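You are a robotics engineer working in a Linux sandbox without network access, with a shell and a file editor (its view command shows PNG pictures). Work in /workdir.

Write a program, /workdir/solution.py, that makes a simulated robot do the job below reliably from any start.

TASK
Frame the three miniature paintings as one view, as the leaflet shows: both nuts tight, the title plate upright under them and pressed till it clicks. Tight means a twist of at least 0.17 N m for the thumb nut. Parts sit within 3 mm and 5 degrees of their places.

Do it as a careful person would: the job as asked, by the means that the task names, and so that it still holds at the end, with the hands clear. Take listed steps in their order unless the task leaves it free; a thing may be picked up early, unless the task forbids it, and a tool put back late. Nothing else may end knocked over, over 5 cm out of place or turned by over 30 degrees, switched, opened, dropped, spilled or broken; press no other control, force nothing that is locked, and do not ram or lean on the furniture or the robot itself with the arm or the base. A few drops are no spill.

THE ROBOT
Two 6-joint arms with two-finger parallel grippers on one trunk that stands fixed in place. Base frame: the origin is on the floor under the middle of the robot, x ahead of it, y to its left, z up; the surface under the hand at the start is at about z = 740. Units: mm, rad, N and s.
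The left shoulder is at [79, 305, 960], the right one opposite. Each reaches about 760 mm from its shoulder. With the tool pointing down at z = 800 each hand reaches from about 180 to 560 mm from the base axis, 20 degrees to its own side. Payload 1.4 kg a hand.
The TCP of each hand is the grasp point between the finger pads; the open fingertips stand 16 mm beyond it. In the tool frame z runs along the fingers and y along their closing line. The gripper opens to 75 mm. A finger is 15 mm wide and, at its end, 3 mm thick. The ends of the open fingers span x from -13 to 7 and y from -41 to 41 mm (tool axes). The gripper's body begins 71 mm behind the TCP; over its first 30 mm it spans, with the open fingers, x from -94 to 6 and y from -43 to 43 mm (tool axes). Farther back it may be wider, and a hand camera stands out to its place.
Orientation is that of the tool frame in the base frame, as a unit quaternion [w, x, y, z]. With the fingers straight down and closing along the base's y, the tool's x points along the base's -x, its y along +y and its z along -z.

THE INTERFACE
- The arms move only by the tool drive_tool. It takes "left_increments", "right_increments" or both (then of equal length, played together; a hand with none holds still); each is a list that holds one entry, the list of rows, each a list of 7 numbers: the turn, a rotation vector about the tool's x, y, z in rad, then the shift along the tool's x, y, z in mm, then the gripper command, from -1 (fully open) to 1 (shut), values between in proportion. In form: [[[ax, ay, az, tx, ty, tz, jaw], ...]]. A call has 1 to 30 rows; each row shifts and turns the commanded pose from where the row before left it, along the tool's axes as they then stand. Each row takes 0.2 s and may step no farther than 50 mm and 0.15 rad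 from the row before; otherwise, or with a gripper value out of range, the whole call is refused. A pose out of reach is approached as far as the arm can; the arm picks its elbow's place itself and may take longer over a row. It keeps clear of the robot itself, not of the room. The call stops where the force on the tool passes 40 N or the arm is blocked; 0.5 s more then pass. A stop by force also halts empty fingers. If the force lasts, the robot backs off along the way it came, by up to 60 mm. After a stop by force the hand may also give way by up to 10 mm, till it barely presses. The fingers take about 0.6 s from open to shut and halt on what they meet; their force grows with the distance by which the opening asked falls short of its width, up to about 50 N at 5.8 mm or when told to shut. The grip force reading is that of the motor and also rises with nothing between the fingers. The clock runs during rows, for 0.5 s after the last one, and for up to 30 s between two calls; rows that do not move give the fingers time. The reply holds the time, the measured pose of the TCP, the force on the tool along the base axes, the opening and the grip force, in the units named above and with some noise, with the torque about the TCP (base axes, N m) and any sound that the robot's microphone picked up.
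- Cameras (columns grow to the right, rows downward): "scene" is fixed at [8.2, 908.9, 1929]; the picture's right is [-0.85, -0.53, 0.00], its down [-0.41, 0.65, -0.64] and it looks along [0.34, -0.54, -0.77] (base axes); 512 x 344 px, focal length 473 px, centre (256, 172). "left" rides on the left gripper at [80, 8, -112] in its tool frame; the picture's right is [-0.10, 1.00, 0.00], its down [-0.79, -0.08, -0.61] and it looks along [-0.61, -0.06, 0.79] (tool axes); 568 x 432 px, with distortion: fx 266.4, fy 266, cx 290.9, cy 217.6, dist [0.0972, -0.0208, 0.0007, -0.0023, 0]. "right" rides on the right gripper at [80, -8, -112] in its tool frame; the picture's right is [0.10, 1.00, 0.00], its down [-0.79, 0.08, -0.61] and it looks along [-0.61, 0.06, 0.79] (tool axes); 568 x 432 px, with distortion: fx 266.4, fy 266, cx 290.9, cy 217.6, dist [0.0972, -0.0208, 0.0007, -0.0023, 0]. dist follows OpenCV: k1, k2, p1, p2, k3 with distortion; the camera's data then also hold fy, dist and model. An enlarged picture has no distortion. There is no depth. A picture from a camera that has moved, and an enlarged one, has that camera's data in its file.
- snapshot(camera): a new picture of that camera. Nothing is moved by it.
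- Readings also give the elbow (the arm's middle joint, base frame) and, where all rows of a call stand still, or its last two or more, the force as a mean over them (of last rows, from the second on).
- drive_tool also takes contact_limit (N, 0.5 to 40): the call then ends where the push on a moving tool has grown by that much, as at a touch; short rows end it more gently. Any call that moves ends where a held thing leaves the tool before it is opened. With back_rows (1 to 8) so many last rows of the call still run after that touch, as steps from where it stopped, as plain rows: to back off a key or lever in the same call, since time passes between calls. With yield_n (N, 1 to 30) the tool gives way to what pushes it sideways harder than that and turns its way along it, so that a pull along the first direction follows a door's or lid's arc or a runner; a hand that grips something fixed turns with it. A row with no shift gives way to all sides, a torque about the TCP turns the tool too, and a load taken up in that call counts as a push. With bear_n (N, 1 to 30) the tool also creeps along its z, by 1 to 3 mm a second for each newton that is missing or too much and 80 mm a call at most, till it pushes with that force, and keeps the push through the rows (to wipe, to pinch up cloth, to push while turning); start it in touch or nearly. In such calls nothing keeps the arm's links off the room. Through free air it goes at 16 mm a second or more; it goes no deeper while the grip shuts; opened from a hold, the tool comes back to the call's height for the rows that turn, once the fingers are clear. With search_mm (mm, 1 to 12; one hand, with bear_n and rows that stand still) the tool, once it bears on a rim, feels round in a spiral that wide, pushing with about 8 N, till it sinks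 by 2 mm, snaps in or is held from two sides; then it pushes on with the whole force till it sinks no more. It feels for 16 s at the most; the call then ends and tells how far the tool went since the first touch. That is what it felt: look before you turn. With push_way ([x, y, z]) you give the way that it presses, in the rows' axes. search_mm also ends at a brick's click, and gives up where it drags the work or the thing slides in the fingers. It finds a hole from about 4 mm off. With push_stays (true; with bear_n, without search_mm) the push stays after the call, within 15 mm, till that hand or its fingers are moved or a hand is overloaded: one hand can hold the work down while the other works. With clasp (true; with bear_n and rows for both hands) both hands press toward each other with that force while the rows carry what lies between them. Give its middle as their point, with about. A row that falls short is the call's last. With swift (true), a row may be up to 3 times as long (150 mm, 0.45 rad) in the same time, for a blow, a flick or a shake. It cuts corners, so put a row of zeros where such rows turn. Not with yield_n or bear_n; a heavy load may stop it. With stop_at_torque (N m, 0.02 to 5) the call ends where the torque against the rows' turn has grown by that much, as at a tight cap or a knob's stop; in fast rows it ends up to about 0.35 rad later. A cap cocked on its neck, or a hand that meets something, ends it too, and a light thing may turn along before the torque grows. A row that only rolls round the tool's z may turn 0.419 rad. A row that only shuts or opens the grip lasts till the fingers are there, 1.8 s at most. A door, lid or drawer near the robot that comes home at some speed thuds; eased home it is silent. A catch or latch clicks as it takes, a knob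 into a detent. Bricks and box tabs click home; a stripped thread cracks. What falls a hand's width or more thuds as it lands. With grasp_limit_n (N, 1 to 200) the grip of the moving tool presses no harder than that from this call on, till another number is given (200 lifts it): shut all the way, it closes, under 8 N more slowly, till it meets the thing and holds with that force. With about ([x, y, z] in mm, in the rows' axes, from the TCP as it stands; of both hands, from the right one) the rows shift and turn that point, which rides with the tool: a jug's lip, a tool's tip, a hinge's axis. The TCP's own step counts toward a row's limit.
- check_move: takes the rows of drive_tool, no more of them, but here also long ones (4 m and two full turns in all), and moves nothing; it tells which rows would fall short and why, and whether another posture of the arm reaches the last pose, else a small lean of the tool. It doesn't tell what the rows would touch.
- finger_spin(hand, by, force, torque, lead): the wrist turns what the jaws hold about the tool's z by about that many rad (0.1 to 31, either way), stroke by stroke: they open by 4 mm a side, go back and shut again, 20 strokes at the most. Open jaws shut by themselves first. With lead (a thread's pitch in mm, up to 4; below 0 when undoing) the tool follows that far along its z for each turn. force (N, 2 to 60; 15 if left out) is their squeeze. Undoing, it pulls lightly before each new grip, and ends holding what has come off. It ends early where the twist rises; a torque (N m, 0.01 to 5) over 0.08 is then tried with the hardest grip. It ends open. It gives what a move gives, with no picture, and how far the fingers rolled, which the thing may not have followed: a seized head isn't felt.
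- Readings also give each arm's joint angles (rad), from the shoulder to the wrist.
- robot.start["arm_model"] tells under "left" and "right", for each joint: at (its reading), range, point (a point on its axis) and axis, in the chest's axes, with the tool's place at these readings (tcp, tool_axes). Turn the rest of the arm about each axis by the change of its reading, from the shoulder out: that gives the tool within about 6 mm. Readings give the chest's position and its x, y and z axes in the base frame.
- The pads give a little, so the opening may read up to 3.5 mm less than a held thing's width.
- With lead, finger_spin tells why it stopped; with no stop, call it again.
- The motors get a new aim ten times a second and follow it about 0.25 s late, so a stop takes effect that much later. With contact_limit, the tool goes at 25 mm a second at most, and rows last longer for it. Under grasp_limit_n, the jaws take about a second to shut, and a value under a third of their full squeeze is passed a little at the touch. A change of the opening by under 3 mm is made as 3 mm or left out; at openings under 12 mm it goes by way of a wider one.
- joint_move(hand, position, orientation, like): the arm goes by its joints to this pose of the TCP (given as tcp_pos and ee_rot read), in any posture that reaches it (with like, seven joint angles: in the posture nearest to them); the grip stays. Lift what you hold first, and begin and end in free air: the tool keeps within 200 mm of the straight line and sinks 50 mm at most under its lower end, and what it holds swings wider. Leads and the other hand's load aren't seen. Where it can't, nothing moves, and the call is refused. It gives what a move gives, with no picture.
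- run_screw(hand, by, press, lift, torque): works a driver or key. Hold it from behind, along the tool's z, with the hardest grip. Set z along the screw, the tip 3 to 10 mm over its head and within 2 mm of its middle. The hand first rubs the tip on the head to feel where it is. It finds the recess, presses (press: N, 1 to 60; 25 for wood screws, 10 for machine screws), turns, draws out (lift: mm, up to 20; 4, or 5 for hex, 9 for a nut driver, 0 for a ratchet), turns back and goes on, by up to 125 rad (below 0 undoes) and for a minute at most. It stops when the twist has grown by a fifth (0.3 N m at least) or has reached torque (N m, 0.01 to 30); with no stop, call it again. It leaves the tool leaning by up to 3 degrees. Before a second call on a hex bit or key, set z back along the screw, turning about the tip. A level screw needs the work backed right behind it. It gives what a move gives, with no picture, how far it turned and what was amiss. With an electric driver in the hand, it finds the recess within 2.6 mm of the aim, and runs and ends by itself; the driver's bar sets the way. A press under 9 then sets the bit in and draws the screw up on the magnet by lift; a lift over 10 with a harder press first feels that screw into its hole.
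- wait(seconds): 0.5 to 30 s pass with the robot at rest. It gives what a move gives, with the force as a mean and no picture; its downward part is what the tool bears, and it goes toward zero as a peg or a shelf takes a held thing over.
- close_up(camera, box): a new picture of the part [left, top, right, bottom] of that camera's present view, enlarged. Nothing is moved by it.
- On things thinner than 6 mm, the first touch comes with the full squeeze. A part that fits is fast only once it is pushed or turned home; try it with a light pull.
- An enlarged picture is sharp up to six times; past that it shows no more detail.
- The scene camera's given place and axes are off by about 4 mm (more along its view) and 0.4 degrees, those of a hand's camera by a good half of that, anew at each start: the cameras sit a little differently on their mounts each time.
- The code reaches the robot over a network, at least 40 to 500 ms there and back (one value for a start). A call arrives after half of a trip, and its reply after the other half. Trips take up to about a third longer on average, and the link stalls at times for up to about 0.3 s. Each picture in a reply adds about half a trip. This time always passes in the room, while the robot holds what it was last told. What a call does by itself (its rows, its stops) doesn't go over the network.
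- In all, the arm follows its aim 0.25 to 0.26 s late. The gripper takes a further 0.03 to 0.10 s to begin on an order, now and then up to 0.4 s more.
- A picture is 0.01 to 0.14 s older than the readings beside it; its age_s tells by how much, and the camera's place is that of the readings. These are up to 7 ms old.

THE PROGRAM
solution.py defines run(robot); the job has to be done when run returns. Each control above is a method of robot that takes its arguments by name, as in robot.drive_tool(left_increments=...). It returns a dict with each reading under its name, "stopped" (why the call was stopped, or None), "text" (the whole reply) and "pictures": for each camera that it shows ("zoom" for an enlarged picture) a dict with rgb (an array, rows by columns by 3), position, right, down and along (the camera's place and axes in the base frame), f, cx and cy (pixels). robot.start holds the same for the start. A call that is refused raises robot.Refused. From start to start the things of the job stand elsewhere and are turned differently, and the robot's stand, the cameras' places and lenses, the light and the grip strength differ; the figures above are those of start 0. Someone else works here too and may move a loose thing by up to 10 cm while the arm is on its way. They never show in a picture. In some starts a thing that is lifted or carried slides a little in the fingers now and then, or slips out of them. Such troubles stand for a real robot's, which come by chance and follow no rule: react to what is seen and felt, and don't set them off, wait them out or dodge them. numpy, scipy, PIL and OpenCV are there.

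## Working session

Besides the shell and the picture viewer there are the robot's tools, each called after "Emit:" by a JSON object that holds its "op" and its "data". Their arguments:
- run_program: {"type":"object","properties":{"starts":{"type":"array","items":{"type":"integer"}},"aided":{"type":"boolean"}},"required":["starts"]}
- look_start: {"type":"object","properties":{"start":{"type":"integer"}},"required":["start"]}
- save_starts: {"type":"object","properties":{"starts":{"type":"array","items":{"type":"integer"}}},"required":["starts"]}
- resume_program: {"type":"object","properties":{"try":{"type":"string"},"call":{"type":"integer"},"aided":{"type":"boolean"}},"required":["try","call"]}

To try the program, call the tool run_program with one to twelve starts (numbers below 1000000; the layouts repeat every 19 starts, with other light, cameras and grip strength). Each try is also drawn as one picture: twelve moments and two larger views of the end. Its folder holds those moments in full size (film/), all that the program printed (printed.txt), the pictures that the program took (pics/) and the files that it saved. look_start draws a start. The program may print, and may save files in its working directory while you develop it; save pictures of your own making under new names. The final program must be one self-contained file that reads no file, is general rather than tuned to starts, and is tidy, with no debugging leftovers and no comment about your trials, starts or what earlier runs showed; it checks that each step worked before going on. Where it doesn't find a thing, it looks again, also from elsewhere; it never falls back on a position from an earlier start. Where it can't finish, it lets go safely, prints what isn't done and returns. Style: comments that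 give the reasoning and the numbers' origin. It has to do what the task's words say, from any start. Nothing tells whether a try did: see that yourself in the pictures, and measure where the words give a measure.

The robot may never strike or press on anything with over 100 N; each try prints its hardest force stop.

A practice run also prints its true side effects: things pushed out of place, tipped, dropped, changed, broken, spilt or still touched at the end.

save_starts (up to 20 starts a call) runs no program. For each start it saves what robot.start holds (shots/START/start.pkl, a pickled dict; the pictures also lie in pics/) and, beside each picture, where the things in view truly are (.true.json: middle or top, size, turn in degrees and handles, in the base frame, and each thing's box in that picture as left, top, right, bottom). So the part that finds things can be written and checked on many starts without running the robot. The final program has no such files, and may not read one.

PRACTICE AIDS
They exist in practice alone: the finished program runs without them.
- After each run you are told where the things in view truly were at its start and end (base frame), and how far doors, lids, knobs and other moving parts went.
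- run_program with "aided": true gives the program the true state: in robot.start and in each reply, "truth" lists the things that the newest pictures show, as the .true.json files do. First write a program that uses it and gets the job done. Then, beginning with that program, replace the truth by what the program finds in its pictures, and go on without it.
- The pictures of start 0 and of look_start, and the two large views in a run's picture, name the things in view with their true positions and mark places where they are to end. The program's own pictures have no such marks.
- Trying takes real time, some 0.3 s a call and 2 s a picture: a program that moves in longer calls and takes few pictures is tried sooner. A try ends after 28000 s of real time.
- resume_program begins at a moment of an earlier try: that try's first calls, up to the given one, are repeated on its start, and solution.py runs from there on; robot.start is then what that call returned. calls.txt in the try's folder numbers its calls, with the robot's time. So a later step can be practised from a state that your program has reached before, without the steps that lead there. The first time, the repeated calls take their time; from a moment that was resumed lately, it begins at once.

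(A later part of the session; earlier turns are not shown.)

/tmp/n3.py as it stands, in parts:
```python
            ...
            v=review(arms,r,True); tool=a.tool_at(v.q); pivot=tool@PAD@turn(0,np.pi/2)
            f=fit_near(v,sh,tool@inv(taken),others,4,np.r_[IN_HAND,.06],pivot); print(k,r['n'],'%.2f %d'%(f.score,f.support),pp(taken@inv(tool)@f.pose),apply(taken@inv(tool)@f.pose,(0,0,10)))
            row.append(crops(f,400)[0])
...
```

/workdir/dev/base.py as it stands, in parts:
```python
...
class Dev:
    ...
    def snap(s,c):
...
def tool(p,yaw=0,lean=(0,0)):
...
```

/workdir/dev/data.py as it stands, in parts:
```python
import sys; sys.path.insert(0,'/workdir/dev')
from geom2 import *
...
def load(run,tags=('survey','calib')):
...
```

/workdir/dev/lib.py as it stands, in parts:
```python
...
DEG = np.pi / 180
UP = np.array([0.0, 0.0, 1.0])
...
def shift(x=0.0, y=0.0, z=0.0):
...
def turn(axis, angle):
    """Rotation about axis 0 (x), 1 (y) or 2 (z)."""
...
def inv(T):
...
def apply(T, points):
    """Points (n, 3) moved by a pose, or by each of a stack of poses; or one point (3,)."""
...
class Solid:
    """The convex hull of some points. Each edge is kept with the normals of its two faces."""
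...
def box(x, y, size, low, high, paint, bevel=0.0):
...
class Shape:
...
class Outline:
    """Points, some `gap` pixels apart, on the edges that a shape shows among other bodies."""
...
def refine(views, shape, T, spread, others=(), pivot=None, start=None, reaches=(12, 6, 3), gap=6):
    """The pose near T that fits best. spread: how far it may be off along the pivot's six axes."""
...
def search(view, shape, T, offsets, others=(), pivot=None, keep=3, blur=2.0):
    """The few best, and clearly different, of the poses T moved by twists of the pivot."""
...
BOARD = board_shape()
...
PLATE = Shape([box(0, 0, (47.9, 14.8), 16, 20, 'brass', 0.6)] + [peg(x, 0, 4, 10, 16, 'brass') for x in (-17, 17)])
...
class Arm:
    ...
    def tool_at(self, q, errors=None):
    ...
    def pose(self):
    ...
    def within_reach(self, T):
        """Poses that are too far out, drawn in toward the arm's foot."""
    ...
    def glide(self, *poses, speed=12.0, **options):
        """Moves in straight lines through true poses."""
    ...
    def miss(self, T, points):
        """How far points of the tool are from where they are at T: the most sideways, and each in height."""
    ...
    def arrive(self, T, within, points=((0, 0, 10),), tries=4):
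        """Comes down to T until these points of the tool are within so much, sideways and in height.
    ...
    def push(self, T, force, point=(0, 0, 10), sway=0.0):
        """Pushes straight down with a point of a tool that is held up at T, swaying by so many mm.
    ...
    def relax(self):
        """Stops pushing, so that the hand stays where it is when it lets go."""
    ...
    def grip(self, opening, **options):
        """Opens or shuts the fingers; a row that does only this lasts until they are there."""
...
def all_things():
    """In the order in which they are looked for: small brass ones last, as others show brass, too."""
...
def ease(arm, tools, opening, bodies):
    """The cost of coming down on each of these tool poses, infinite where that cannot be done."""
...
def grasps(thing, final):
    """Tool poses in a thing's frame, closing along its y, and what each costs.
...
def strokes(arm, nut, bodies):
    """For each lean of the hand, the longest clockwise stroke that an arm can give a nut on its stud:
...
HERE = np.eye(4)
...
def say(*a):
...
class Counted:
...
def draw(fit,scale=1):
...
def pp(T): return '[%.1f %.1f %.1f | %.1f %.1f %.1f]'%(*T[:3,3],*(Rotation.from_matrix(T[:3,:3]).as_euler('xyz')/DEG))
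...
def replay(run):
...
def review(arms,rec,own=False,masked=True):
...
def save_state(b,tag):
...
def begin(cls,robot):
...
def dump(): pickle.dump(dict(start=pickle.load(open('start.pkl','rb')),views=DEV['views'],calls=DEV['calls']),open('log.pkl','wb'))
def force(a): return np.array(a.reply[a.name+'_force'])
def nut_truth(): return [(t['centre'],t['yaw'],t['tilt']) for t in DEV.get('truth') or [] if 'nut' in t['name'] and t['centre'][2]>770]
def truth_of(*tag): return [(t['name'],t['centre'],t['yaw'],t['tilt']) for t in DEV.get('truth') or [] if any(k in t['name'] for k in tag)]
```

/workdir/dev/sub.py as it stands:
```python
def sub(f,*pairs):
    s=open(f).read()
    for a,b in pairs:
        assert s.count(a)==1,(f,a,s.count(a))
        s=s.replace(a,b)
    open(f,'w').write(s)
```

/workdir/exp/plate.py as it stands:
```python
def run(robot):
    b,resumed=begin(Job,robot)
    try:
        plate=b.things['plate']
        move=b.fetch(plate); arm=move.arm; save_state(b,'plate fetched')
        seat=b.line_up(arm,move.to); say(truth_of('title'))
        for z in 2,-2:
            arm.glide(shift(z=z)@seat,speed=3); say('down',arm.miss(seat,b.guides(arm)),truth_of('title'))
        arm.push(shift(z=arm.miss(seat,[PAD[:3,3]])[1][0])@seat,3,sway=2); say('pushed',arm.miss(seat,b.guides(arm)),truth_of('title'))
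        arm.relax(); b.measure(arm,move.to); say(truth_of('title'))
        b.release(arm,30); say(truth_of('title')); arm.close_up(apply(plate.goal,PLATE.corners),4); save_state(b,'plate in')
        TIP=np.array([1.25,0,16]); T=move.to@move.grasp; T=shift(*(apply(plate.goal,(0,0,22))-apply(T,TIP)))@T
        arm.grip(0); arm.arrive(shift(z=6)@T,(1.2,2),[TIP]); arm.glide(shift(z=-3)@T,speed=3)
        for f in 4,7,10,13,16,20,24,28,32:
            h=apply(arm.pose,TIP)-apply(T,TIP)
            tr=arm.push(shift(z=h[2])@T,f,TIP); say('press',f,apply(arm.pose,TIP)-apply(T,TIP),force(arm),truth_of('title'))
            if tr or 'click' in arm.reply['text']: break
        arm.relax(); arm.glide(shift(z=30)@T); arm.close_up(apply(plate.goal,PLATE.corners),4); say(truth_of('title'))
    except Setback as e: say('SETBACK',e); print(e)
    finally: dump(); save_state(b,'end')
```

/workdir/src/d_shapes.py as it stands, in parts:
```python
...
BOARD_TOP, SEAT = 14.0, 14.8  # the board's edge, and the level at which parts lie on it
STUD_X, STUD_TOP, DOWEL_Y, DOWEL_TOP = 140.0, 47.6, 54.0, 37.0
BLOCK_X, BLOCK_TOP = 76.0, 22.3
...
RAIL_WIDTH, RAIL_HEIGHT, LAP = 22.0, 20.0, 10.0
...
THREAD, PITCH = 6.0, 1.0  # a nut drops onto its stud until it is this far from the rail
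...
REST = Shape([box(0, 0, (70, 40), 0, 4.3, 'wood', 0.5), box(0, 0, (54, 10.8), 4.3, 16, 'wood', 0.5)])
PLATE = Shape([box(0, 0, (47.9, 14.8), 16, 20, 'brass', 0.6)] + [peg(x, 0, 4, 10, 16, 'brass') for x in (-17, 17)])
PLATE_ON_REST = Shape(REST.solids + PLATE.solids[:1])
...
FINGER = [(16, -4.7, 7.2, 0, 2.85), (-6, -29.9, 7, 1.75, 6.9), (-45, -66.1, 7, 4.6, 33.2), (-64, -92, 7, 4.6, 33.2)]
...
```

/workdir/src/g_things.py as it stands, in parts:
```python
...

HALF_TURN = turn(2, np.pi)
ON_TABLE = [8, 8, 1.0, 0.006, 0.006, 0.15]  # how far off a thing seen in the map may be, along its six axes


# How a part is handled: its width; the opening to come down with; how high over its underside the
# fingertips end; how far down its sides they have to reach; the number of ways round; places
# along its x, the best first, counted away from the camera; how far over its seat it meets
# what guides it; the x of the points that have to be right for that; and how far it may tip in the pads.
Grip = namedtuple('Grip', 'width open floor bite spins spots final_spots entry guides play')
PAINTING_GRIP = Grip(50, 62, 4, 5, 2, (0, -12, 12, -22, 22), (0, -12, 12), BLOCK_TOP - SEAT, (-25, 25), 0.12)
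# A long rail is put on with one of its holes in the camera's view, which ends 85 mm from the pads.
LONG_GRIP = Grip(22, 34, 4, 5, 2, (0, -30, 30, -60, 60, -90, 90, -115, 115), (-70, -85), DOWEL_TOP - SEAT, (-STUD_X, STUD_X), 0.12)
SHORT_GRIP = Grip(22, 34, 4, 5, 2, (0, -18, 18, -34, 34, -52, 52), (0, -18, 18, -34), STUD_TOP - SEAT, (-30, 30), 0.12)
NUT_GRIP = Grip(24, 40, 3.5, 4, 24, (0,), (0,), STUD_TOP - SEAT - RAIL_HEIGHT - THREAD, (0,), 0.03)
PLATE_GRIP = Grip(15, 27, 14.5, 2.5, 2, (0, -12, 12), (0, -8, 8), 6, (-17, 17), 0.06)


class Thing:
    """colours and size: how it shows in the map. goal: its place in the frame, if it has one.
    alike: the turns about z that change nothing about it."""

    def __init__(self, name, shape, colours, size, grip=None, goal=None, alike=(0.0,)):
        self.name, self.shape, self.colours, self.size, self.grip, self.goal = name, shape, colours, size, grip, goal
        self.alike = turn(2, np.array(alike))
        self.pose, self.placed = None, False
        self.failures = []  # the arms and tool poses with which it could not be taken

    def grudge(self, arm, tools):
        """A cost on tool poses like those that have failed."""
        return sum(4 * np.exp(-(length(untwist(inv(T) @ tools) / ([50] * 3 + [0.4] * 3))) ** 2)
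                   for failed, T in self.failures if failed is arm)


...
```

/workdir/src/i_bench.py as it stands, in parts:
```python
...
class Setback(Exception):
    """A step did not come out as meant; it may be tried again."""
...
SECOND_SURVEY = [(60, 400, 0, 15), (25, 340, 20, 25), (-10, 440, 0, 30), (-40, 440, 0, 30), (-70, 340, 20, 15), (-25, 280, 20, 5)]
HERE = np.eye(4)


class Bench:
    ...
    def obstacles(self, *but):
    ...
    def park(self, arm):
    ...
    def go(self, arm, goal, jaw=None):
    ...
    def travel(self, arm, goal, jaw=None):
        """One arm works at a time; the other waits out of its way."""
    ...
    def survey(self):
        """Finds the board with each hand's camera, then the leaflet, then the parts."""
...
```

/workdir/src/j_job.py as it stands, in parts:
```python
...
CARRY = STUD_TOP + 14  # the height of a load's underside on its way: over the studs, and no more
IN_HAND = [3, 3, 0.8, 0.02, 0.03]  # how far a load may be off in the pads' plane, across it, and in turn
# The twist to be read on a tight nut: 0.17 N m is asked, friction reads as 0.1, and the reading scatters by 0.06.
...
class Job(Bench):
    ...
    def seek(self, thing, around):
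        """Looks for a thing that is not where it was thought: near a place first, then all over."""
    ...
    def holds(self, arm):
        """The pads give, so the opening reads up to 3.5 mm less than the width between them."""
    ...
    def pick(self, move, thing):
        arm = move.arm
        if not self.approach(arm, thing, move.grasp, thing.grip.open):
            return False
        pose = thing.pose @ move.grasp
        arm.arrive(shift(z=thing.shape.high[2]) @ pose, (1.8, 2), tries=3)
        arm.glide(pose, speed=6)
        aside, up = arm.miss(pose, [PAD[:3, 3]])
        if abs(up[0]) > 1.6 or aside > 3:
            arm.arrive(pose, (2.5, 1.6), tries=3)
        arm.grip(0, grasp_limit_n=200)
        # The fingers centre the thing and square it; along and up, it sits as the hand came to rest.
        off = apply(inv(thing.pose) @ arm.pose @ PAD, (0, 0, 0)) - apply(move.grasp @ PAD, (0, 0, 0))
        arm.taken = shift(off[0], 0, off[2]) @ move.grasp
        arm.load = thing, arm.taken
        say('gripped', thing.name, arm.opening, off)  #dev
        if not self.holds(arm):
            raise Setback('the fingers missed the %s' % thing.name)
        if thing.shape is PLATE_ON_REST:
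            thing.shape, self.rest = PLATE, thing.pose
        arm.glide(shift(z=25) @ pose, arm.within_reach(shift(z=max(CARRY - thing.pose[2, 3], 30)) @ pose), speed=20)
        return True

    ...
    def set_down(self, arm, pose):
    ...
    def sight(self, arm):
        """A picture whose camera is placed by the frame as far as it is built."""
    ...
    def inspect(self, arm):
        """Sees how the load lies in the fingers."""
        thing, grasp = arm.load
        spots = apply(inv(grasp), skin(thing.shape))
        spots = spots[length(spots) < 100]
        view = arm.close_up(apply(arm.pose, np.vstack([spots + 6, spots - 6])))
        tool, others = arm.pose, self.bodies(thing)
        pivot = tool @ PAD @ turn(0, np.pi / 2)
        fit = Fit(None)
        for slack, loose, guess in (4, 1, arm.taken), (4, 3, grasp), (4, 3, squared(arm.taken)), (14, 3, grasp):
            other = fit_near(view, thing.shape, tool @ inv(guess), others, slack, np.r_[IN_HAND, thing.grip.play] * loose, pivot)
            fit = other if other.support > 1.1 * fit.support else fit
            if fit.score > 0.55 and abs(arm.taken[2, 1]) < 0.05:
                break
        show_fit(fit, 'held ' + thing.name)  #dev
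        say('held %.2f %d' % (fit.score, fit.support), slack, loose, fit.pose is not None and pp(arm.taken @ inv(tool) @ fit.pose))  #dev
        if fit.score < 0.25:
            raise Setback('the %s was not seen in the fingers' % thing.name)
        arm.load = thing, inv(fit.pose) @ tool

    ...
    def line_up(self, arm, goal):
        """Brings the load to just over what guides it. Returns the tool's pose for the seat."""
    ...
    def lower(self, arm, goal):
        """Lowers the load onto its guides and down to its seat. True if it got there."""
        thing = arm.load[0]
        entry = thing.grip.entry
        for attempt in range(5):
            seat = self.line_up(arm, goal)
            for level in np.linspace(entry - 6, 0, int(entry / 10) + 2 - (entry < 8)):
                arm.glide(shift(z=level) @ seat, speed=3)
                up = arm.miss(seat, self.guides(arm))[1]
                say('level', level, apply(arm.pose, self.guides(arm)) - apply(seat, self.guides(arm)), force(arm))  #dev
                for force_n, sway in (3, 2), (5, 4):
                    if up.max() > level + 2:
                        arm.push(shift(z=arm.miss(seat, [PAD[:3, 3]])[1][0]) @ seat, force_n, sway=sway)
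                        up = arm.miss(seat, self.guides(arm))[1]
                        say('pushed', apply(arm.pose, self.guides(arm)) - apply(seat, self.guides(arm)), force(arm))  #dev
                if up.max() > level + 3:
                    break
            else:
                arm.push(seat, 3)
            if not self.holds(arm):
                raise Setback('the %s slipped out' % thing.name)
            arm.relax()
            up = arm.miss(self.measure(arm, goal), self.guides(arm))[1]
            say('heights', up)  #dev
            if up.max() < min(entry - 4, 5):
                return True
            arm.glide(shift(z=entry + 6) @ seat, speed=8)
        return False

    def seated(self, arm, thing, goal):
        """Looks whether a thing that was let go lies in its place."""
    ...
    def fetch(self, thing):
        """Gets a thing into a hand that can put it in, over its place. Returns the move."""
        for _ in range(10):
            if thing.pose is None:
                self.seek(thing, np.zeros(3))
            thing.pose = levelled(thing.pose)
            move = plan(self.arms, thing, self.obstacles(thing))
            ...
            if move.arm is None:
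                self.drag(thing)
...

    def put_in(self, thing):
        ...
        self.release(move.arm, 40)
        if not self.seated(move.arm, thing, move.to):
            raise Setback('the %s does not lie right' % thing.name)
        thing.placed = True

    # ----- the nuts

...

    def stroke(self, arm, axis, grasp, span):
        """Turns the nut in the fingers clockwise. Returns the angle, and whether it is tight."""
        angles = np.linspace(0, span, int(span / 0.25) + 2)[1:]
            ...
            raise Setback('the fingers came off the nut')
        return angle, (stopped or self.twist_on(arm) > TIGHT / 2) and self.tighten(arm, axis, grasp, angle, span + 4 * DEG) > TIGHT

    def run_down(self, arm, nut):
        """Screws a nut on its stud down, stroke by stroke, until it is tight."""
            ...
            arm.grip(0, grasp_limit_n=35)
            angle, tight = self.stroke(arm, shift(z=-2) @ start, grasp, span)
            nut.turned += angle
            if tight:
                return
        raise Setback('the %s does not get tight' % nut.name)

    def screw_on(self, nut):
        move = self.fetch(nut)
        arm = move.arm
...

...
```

View /tmp/a.jpg

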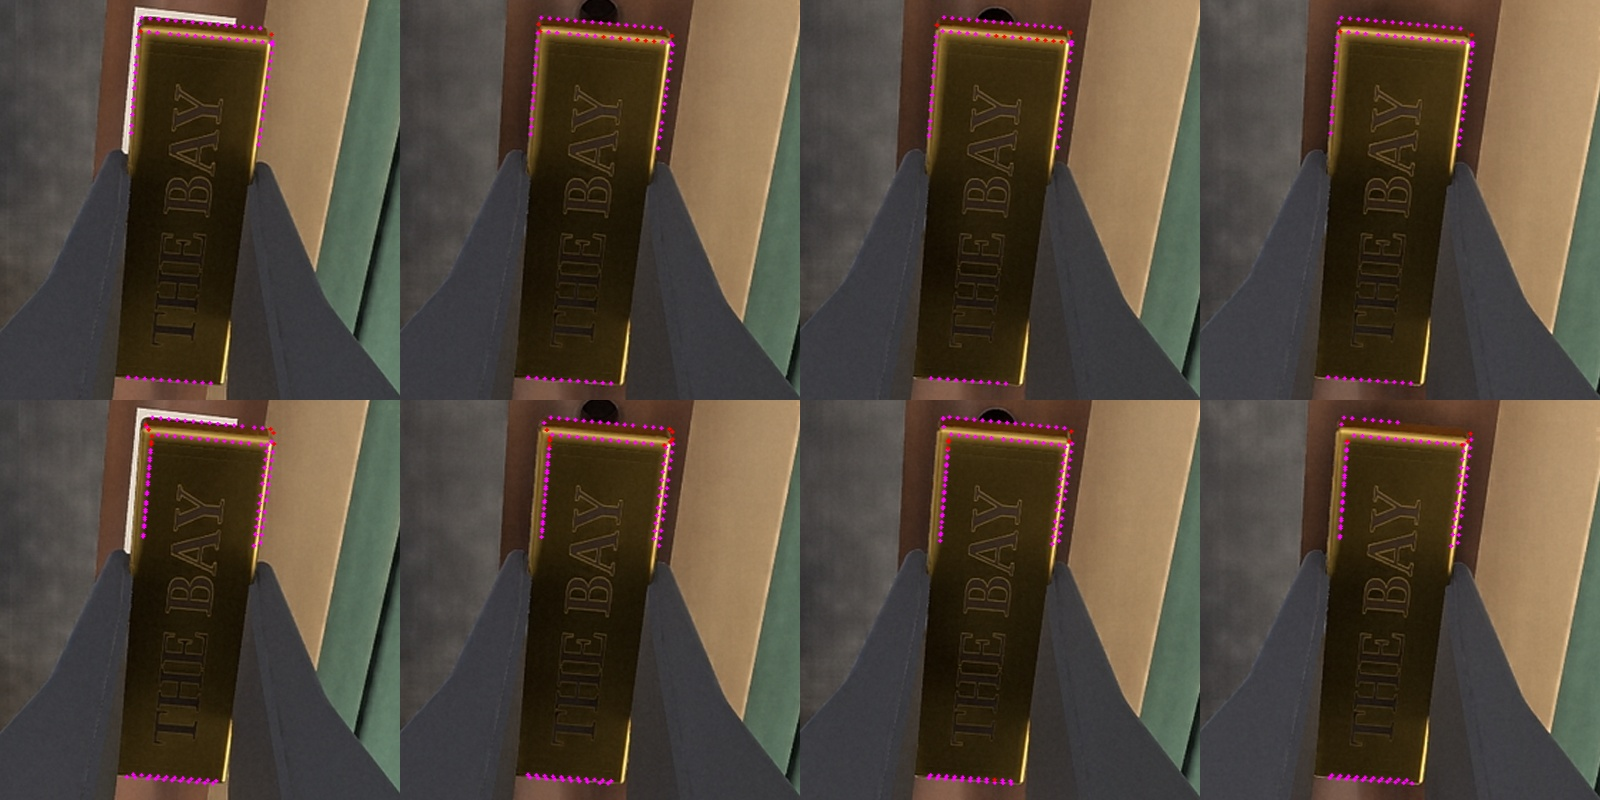

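```bash
cd /workdir && sed -i 's/np.r_\[IN_HAND,.06\]/np.r_[IN_HAND,.12]*float(sys.argv[1])/' /tmp/n3.py && for k in 0.25 0.12; do ./py /tmp/n3.py $k | grep -v "^top"; done
```

```text
bevel 479 0.82 42 [1.5 0.1 -1.1 | -0.0 -4.4 0.2] [0.75 0.08 8.91]
bevel 483 0.83 35 [1.7 -0.1 -1.0 | 0.0 -0.5 -0.1] [ 1.58 -0.07  9.02]
bevel 486 0.75 39 [1.7 0.0 -0.9 | -0.0 -4.6 0.2] [0.9  0.   9.05]
bevel 492 0.77 38 [1.8 0.0 -0.8 | -0.0 -4.6 0.3] [0.98 0.02 9.15]
plain 479 0.81 48 [2.0 0.1 -1.0 | -0.0 -2.0 0.3] [1.71 0.06 8.99]
plain 483 0.73 45 [2.2 -0.0 -0.9 | -0.0 -1.9 0.2] [ 1.88 -0.02  9.1 ]
plain 486 0.75 45 [2.3 -0.0 -0.8 | -0.0 -1.9 0.2] [ 1.93 -0.01  9.17]
plain 492 0.72 41 [2.4 0.0 -0.7 | -0.0 -2.1 0.2] [1.99 0.03 9.25]
crease 479 0.79 46 [2.3 0.1 -0.3 | -0.0 -1.6 0.3] [2.02 0.08 9.73]
crease 483 0.74 45 [2.2 0.0 -0.5 | -0.0 -1.0 0.1] [2.02 0.02 9.52]
crease 486 0.73 44 [2.3 0.0 -0.3 | -0.1 -1.1 0.2] [2.12 0.04 9.68]
crease 492 0.69 40 [2.4 0.0 -0.2 | -0.0 -1.4 0.3] [2.16 0.04 9.76]
bevel 479 0.52 21 [-0.1 0.1 -0.1 | -0.0 0.1 0.1] [-0.1   0.07  9.95]
bevel 483 0.51 20 [0.1 0.0 0.0 | 0.0 -0.1 0.0] [ 0.04  0.02 10.04]
bevel 486 0.50 21 [0.0 0.0 0.0 | 0.0 -0.1 0.0] [ 0.03  0.02 10.05]
bevel 492 0.55 23 [0.1 0.0 0.1 | 0.0 -0.1 0.1] [ 0.07  0.03 10.07]
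plain 479 0.80 48 [2.0 0.1 -1.1 | -0.0 -1.8 0.2] [1.64 0.08 8.94]
plain 483 0.51 30 [-0.1 0.0 -0.1 | 0.0 0.2 0.1] [-0.09  0.02  9.92]
plain 486 0.71 42 [2.2 0.0 -0.9 | -0.0 -1.8 0.1] [1.86 0.03 9.11]
plain 492 0.52 28 [-0.0 0.0 0.0 | -0.0 0.1 0.1] [-0.01  0.05 10.  ]
crease 479 0.76 46 [2.0 0.1 -0.6 | -0.0 -1.2 0.2] [1.78 0.08 9.38]
crease 483 0.49 27 [0.2 0.0 0.1 | -0.0 -0.1 0.1] [ 0.19  0.04 10.07]
crease 486 0.49 28 [0.2 0.0 0.1 | -0.0 -0.1 0.1] [ 0.21  0.05 10.1 ]
crease 492 0.50 29 [0.3 0.1 0.1 | -0.0 -0.1 0.1] [ 0.24  0.06 10.12]
```

```bash
cd /workdir && cat > /tmp/n4.py <<'E'
import sys; sys.path.insert(0,'/workdir/dev')
from data import *
L,arms=replay('027_start15'); S=pickle.load(open('/workdir/runs/027_start15/state/478_plate_fetched.pkl','rb'))
taken=S['arms'][1]['taken']; a=arms['right']
placed=[(all_things()[n].shape,d['pose']) for n,d in S['things'].items() if d['placed']]
for n,d in S['things'].items(): print(n,pp(d['pose']))
frame=Shape(BOARD.solids+[Solid(apply(T,s.points),s.paint) for sh,T in placed for s in sh.solids])
goal=all_things()['plate'].goal; ims=[]
for r in L['views']:
    if r['n'] in(487,493):
        v=review(arms,r,True); tool=a.tool_at(v.q); P=tool@inv(taken)@shift(2,0,-1)
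        f=refine([v],frame,HERE,[2.5]*3+[.01]*3,[(PLATE,P)],tool,reaches=(9,6,4,3),gap=5); print(r['n'],f.score,pp(inv(tool)@f.pose@tool))
        print('sd',np.sqrt(np.diag(np.linalg.inv(f.info)))*[1,1,1,57,57,57])
        im=draw(f,2)[0]; v.pose=inv(f.pose)@v.pose
        T=shift(-3,1,9)@goal@shift(z=15)@turn(1,5*DEG)@shift(z=-15) if r['n']==487 else shift(-1,0,4)@goal
        o=Outline(v,PLATE,T,[],3)
        for p in o.uv: cv2.circle(im,tuple(int(round(((x+.5)*2-.5)*16)) for x in p),16,(0,255,0),-1,cv2.LINE_AA,4)
        ims.append(im[:760,300:1000])
cv2.imwrite('/tmp/a.jpg',np.hstack(ims))
E
./py /tmp/n4.py
```

```text
plain rail [0.0 54.0 14.8 | 0.0 0.0 0.0]
marked rail [0.0 -54.0 14.8 | 0.0 0.0 180.0]
yellow painting [-76.8 0.7 14.3 | 0.4 -0.5 -0.1]
blue painting [1.6 -0.5 14.4 | 0.9 0.2 0.2]
green painting [76.0 0.0 14.8 | 0.0 0.0 0.0]
plate [245.8 -5.6 -0.3 | 0.1 -0.1 -5.0]
left rail [-140.0 0.0 14.8 | 0.0 0.0 -90.0]
right rail [140.0 0.0 14.8 | 0.0 0.0 90.0]
left nut [-140.0 0.0 34.8 | 0.0 0.0 0.0]
right nut [140.0 0.0 34.8 | 0.0 0.0 0.0]
487 0.5965788764530973 [-0.7 -0.3 0.2 | 0.0 -0.0 0.4]
sd [0.2  0.13 0.23 0.12 0.15 0.09]
493 0.5787641962457961 [-2.0 -0.3 0.0 | 0.1 0.0 0.4]
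sd [0.2  0.12 0.22 0.12 0.15 0.09]
```

View /tmp/a.jpg

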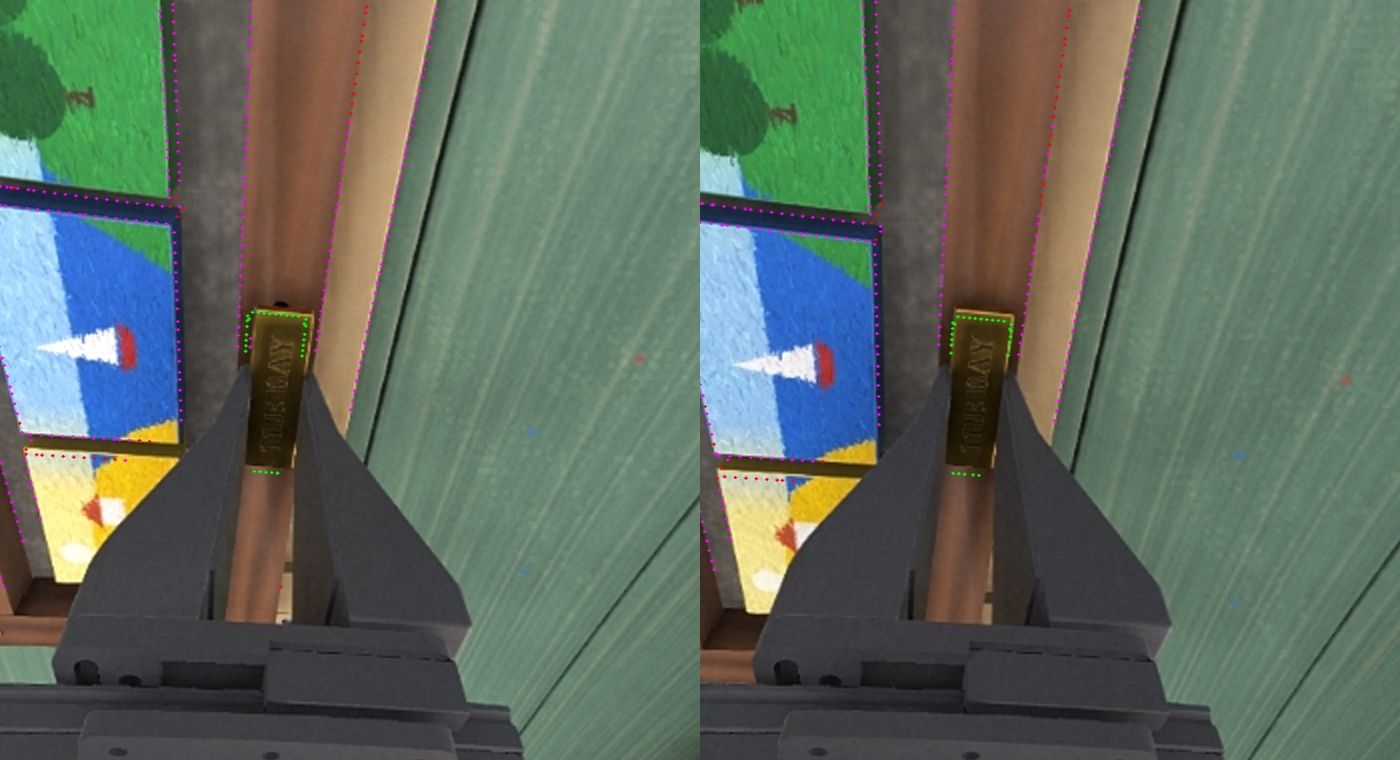

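```bash
cd /workdir && python - <<'E'
import sys; sys.path.insert(0,'dev')
from sub import sub
sub('src/d_shapes.py',("box(0, 0, (47.9, 14.8), 16, 20, 'brass', 0.6)","box(0, 0, (47.9, 14.8), 16, 20, 'brass')"))
s=open('src/g_things.py').read()
i,j=s.index("# How a part is handled"),s.index("class Thing:")
s=s[:i]+'''# How a part is handled:
#   width, open   its width between the pads, and the opening to come down with
#   floor, bite   how high over its origin the fingertips end, and how far down its sides they must reach
#   spins         the number of ways round in which it can be taken
#   spots         places along its x, the best first, counted away from the camera; final_spots: for putting it in
#   entry         how far over its seat it meets what guides it; guides: the x of the points that do
#   spare         how far over its seat the fingertips may stop it
#   play          how far a picture may overrule the grasp as it was taken; small things show little depth
Grip = namedtuple('Grip', 'width open floor bite spins spots final_spots entry guides spare play', defaults=(0, 1))
PAINTING_GRIP = Grip(50, 62, 4, 5, 2, (0, -12, 12, -22, 22), (0, -12, 12), BLOCK_TOP - SEAT, (-25, 25))
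# A long rail is put on with one of its holes in the camera's view, which ends 85 mm from the pads.
LONG_GRIP = Grip(22, 34, 4, 5, 2, (0, -30, 30, -60, 60, -90, 90, -115, 115), (-70, -85), DOWEL_TOP - SEAT, (-STUD_X, STUD_X))
SHORT_GRIP = Grip(22, 34, 4, 5, 2, (0, -18, 18, -34, 34, -52, 52), (0, -18, 18, -34), STUD_TOP - SEAT, (-30, 30))
NUT_GRIP = Grip(24, 40, 3.5, 4, 24, (0,), (0,), STUD_TOP - SEAT - RAIL_HEIGHT - THREAD, (0,), play=0.3)
PLATE_GRIP = Grip(15, 27, 15, 1.2, 2, (0, -12, 12), (0, -8, 8), 6, (-17, 17), spare=2, play=0.3)


'''+s[j:]
s=s.replace("        self.pose, self.placed = None, False\n","        self.pose, self.placed = None, False\n        self.last_pose = HERE  # where it was last taken from, or lost\n        self.turned = None  # how far a nut has been screwed on\n")
s=s.replace("HALF_TURN = turn(2, np.pi)\n","HERE, HALF_TURN = np.eye(4), turn(2, np.pi)\n")
open('src/g_things.py','w').write(s)
sub('src/i_bench.py',("HERE = np.eye(4)\n",""))
sub('src/j_job.py',
("IN_HAND = [3, 3, 0.8, 0.02, 0.03]  #","IN_HAND = np.array([3, 3, 0.8, 0.02, 0.03, 0.12])  #"),
("np.r_[IN_HAND, thing.grip.play] * loose","IN_HAND * loose"),
("for slack, loose, guess in (4, 1, arm.taken),","for slack, loose, guess in (4, thing.grip.play, arm.taken),"),
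("        arm.load = thing, arm.taken\n","        arm.load, thing.last_pose = (thing, arm.taken), thing.pose\n"),
("""        if not self.holds(arm):
            raise Setback('the fingers missed""","""        if not self.holds(arm):
            arm.load = None
            thing.failures.append((arm, pose))
            raise Setback('the fingers missed"""),
("""        if abs(up[0]) > 1.6 or aside > 3:
            arm.arrive(pose, (2.5, 1.6), tries=3)
""","""        height = 1.0 if thing.grip is PLATE_GRIP else 1.6  # the plate is but 4 mm thick
        if abs(up[0]) > height or aside > 3:
            arm.arrive(pose, (2.5, height))
"""),
("""        entry = thing.grip.entry
        for attempt in range(5):
            seat = self.line_up(arm, goal)
""","""        entry, spare = thing.grip.entry, thing.grip.spare
        for x, y in (0, 0), (0, 0), (1.5, 0), (-1.5, 0), (0, 1.5), (0, -1.5):
            seat = self.line_up(arm, shift(x, y) @ goal)
"""),
("                    if up.max() > level + 2:","                    if up.max() > level + spare + 2:"),
("                if up.max() > level + 3:","                if up.max() > level + spare + 3:"),
("            if up.max() < min(entry - 4, 5):","            if up.max() < spare + min(entry - 3.3, 5):"),
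("self.seek(thing, np.zeros(3))","self.seek(thing, thing.last_pose[:3, 3])"),
("""        if not self.seated(move.arm, thing, move.to):
            raise Setback('the %s does not lie right' % thing.name)
        thing.placed = True
""","""        if not self.seated(move.arm, thing, move.to):
            raise Setback('the %s does not lie right' % thing.name)
        thing.placed = True
        return move
"""))
s=open('src/j_job.py').read()
i=s.index("    def screw_on(self, nut):")
s=s[:i]+'''    def start_thread(self, nut):
        """Sets a nut on its stud and gives it a first turn before letting go."""
        move = self.fetch(nut)
        arm = move.arm
        if not self.lower(arm, move.to):
            raise Setback('the %s would not go on' % nut.name)
        span = min(strokes(arm, nut, self.obstacles(nut)), key=lambda way: abs(way[1][2, 0] - move.grasp[2, 0]))[3]
        arm.grip(0, grasp_limit_n=35)
        nut.pose, nut.turned, arm.load = nut.goal, 0.0, None
        self.stroke(arm, nut, shift(z=-5) @ move.to, inv(move.to) @ arm.pose, span)
        return arm

    def screw_on(self, nut):
        if nut.turned is None:
            arm = self.start_thread(nut)
        else:
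            arm = min(self.arms, key=lambda a: (strokes(a, nut, self.obstacles(nut)) + [[np.inf]])[0][0])
            _, grasp, start, _ = strokes(arm, nut, self.obstacles(nut))[0]
            self.travel(arm, shift(z=25) @ start @ grasp, nut.grip.open)
            self.sight(arm)
        self.run_down(arm, nut)
        say('turns', nut.turned / 2 / np.pi, nut_truth())  #dev
        arm.relax()
        arm.grip(nut.grip.open)
        arm.glide(shift(z=20) @ arm.pose, arm.within_reach(shift(z=40) @ arm.pose), speed=15)
        if not self.seated(arm, nut, nut.goal):
            raise Setback('the %s does not lie right' % nut.name)
        nut.placed = True

    # ----- the plate

    def press(self, plate):
        """Presses the plate home with the shut fingertips, harder each time, till it is heard to snap."""
        G, cost = grasps(plate, True)
        tips = np.array([(x, 0, 16) for x in FINGER[0][1:3]])
        ends = apply(G, tips)
        # A leaning hand touches with one corner of its tips; that goes on the plate's middle.
        share = np.clip(0.5 + (ends[:, 0, 2] - ends[:, 1, 2]) / 3, 0, 1)[:, None]
        points = tips[0] + share * (tips[1] - tips[0])
        tools = plate.goal @ shift(*(21.3 * UP - ends[:, 0] - share * (ends[:, 1] - ends[:, 0])).T) @ G
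        costs = np.array([cost + ease(arm, tools, 0, self.obstacles(plate)) for arm in self.arms])
        side, k = np.unravel_index(costs.argmin(), costs.shape)
        arm, tool, point = self.arms[side], tools[k], points[k]
        self.travel(arm, arm.within_reach(shift(z=25) @ tool), 0)
        self.sight(arm)
        arm.arrive(shift(z=5) @ tool, (1.2, 2), [point])
        arm.glide(shift(z=-3) @ tool, speed=3)
        snapped = False
        for force_n in 5, 10, 14, 18, 22, 26, 30:
            aside, up = arm.miss(tool, [point])
            if aside > 5 or arm.push(shift(z=up[0]) @ tool, force_n, point):
                break
            say('press', force_n, apply(arm.pose, point) - apply(tool, point), force(arm), truth_of('title'))  #dev
            if snapped:  # one more, in case only one pin went home
                break
            snapped = bool(re.search('heard.*(snap|click)', arm.reply['text']))
        arm.relax()
        arm.glide(shift(z=20) @ arm.pose, arm.within_reach(shift(z=45) @ arm.pose), speed=15)
        arm.grip(plate.grip.open + 20)
        plate.placed = self.seated(arm, plate, plate.goal)
        if not (snapped and plate.placed):
            raise Setback('the plate did not click in')

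    def fit_plate(self, plate):
        if not plate.placed:
            self.put_in(plate)
        self.press(plate)

    # ----- the whole

    def pair_off(self, kind):
        """Of two like parts, the one lying more to the left goes to the left."""
        left, right = self.things['left ' + kind], self.things['right ' + kind]
        if left.pose is not None and right.pose is not None and left.pose[0, 3] > right.pose[0, 3]:
            left.pose, right.pose = right.pose, left.pose

    def recover(self):
        """Leaves both hands empty and above everything."""
        for arm in self.arms:
            thing = arm.load and arm.load[0]
            if self.holds(arm):
                arm.glide(arm.within_reach(shift(z=max(CARRY - (arm.pose @ inv(arm.load[1]))[2, 3], 5)) @ arm.pose))
                self.set_down(arm, thing.last_pose)
            elif not arm.parked:
                if thing:
                    thing.pose, thing.last_pose, arm.load = None, arm.pose, None
                arm.relax()
                arm.grip(min(arm.opening + 12, 75))
                arm.glide(arm.within_reach(shift(z=max(CARRY + 20 - arm.pose[2, 3], 5)) @ arm.pose))

    def persist(self, step, *things):
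        """Does a step, with new tries after a setback."""
        for tries_left in range(5)[::-1]:
            try:
                return step(*things)
            except Setback as setback:
                say('SETBACK', setback)  #dev
                save_state(self, 'setback')  #dev
                print('Setback: %s.' % setback)
                if not tries_left:
                    raise
                self.recover()

    def steps(self):
        """The leaflet's steps, in its order."""
        names = 'yellow painting', 'blue painting', 'green painting', 'plain rail', 'marked rail', 'left rail', 'right rail'
        return [(self.put_in, name) for name in names] + [(self.screw_on, 'left nut'), (self.screw_on, 'right nut'), (self.fit_plate, 'plate')]
'''
s=s.replace('''    def stroke(self, arm, axis, grasp, span):
        """Turns the nut in the fingers clockwise. Returns the angle, and whether it is tight."""''','''    def stroke(self, arm, nut, axis, grasp, span):
        """Turns the nut in the fingers clockwise. True once it is tight."""''')
s=s.replace("        return angle, (stopped or","        nut.turned += angle\n        return (stopped or")
s=s.replace("""            angle, tight = self.stroke(arm, shift(z=-2) @ start, grasp, span)
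            nut.turned += angle
            if tight:
""","""            if self.stroke(arm, nut, shift(z=-2) @ start, grasp, span):
""")
open('src/j_job.py','w').write(s)
open('src/k_run.py','w').write('''def run(robot):
    robot = Counted(robot)  #dev
    job = Job(robot)
    to_do = job.steps()
    try:
        job.survey()
        job.pair_off('rail')
        job.pair_off('nut')
        while to_do:
            job.persist(to_do[0][0], job.things[to_do[0][1]])
            to_do.pop(0)
        print('Done.')
    except (Setback, robot.Refused) as trouble:
        print('Not done: %s (%s).' % (', '.join(name for _, name in to_do), trouble))
''')
E
cat > exp/all.py <<'E'
def run(robot):
    b,resumed=begin(Job,robot)
    try:
        if not resumed: b.survey(); b.pair_off('rail'); b.pair_off('nut'); save_state(b,'survey')
        elif any(a.load for a in b.arms) or 'setback' in open('/workdir/dev/resume.txt').read(): b.recover()
        for step,n in b.steps():
            t=b.things[n]
            if t.placed and n!='plate': continue
            if n in SKIP: continue
            say('=====',n); b.persist(step,t); save_state(b,n)
        for a in b.arms: b.park(a)
        print('Done.')
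    except (Setback,robot.Refused) as e: say('GAVE UP',e); print('GAVE UP',e)
    finally: dump(); save_state(b,'end')
SKIP=()
E
./build.py all && ./build.py lib && cat /tmp/p1.py
```

```text
from data import *
F=pickle.load(open('dev/found.pkl','rb'))
ORDER=['yellow painting','blue painting','green painting','plain rail','marked rail','left rail','right rail','left nut','right nut','plate']
def gs(m):
    R=m.grasp@PAD; z=R[:3,2]; y=R[:3,1]; can=np.arcsin(y[2])/DEG; le=np.arctan2(-R[2,0],-R[2,2])/DEG
    return '%s%.1f(%.0f,%.0f)'%(m.arm.name[0],m.cost,-le,can)
for run in RUNS[:11]:
    L,arms,vs=load(run,()); th=all_things(); t=time.time(); f=F[run]
    for n,x in th.items(): x.pose=f[n] if n!='plate' else f['rest']@ON_REST
    if length(th['plain rail'].pose[:2,3]-[400,200])<length(th['marked rail'].pose[:2,3]-[400,200]): th['plain rail'].pose,th['marked rail'].pose=th['marked rail'].pose,th['plain rail'].pose
    for k in('rail','nut'):
        if th['left '+k].pose[0,3]>th['right '+k].pose[0,3]: th['left '+k].pose,th['right '+k].pose=th['right '+k].pose,th['left '+k].pose
    if abs(heading(th['plate'].pose))>1.6: th['plate'].pose=th['plate'].pose@HALF_TURN
    a=arms['left']; fixed=[(BOARD,np.eye(4)),(LEAFLET,f['leaflet']),(SHELF,a.base@inv(a.foot))]; out=[]
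    for n in ORDER:
        x=th[n]; B=fixed+[(o.shape,o.pose) for o in th.values() if o is not x]; s=n[0]+n.split()[-1][0]+':'
        if 'nut' in n: s+='{'+' '.join('%s%.0f@%.0f'%(a.name[0],v[3]/DEG,180-tilt(v[1])/DEG) for a in arms.values() for v in strokes(a,x,B)[:1])+'}'
        for i in range(4):
            m=plan(arms.values(),x,B)
            if m.arm is None:
                m=plan_drag(arms.values(),x,B)
                if m.arm is None: s+='NONE'; break
                s+='DRAG(%.1f z%.0f)%.0f/%.0f/r%.0f/%.0fmm>'%(m.cost,apply(m.grasp,[(7,3,16),(7,-3,16),(-4.7,3,16),(-4.7,-3,16)])[:,2].min(),180-tilt(m.grasp)/DEG,m.arm.joints(x.pose@m.grasp)[5]/DEG,m.arm.room(x.pose@m.grasp),length((m.to-x.pose)[:3,3])); x.pose=m.to; continue
            s+=gs(m); x.pose=m.to
            if m.final: break
            s+='>'
        x.pose=x.goal; out+=[s]*('NONE' in s or 'nut' in n or 'plate' in n)
    print(int(run[9:])%19,' '.join(out),'%.0fs'%(time.time()-t))
```

```bash
cd /workdir; ls; wc -l src/*.py dev/hooks.py exp/all.py solution.py; ls runs | tail -5
```

```text
build.py
dev
exp
mont.py
pics
py
runs
shots
solution.py
src
start0
v
    89 src/a_math.py
    68 src/b_kin.py
   285 src/c_vision.py
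    76 src/d_shapes.py
   237 src/e_arm.py
    90 src/f_table.py
   150 src/g_things.py
   271 src/h_plan.py
   162 src/i_bench.py
   408 src/j_job.py
    14 src/k_run.py
    78 dev/hooks.py
    15 exp/all.py
  1967 solution.py
  3910 total
023_start15
024_start15
025_start15
026_start15
027_start15
```

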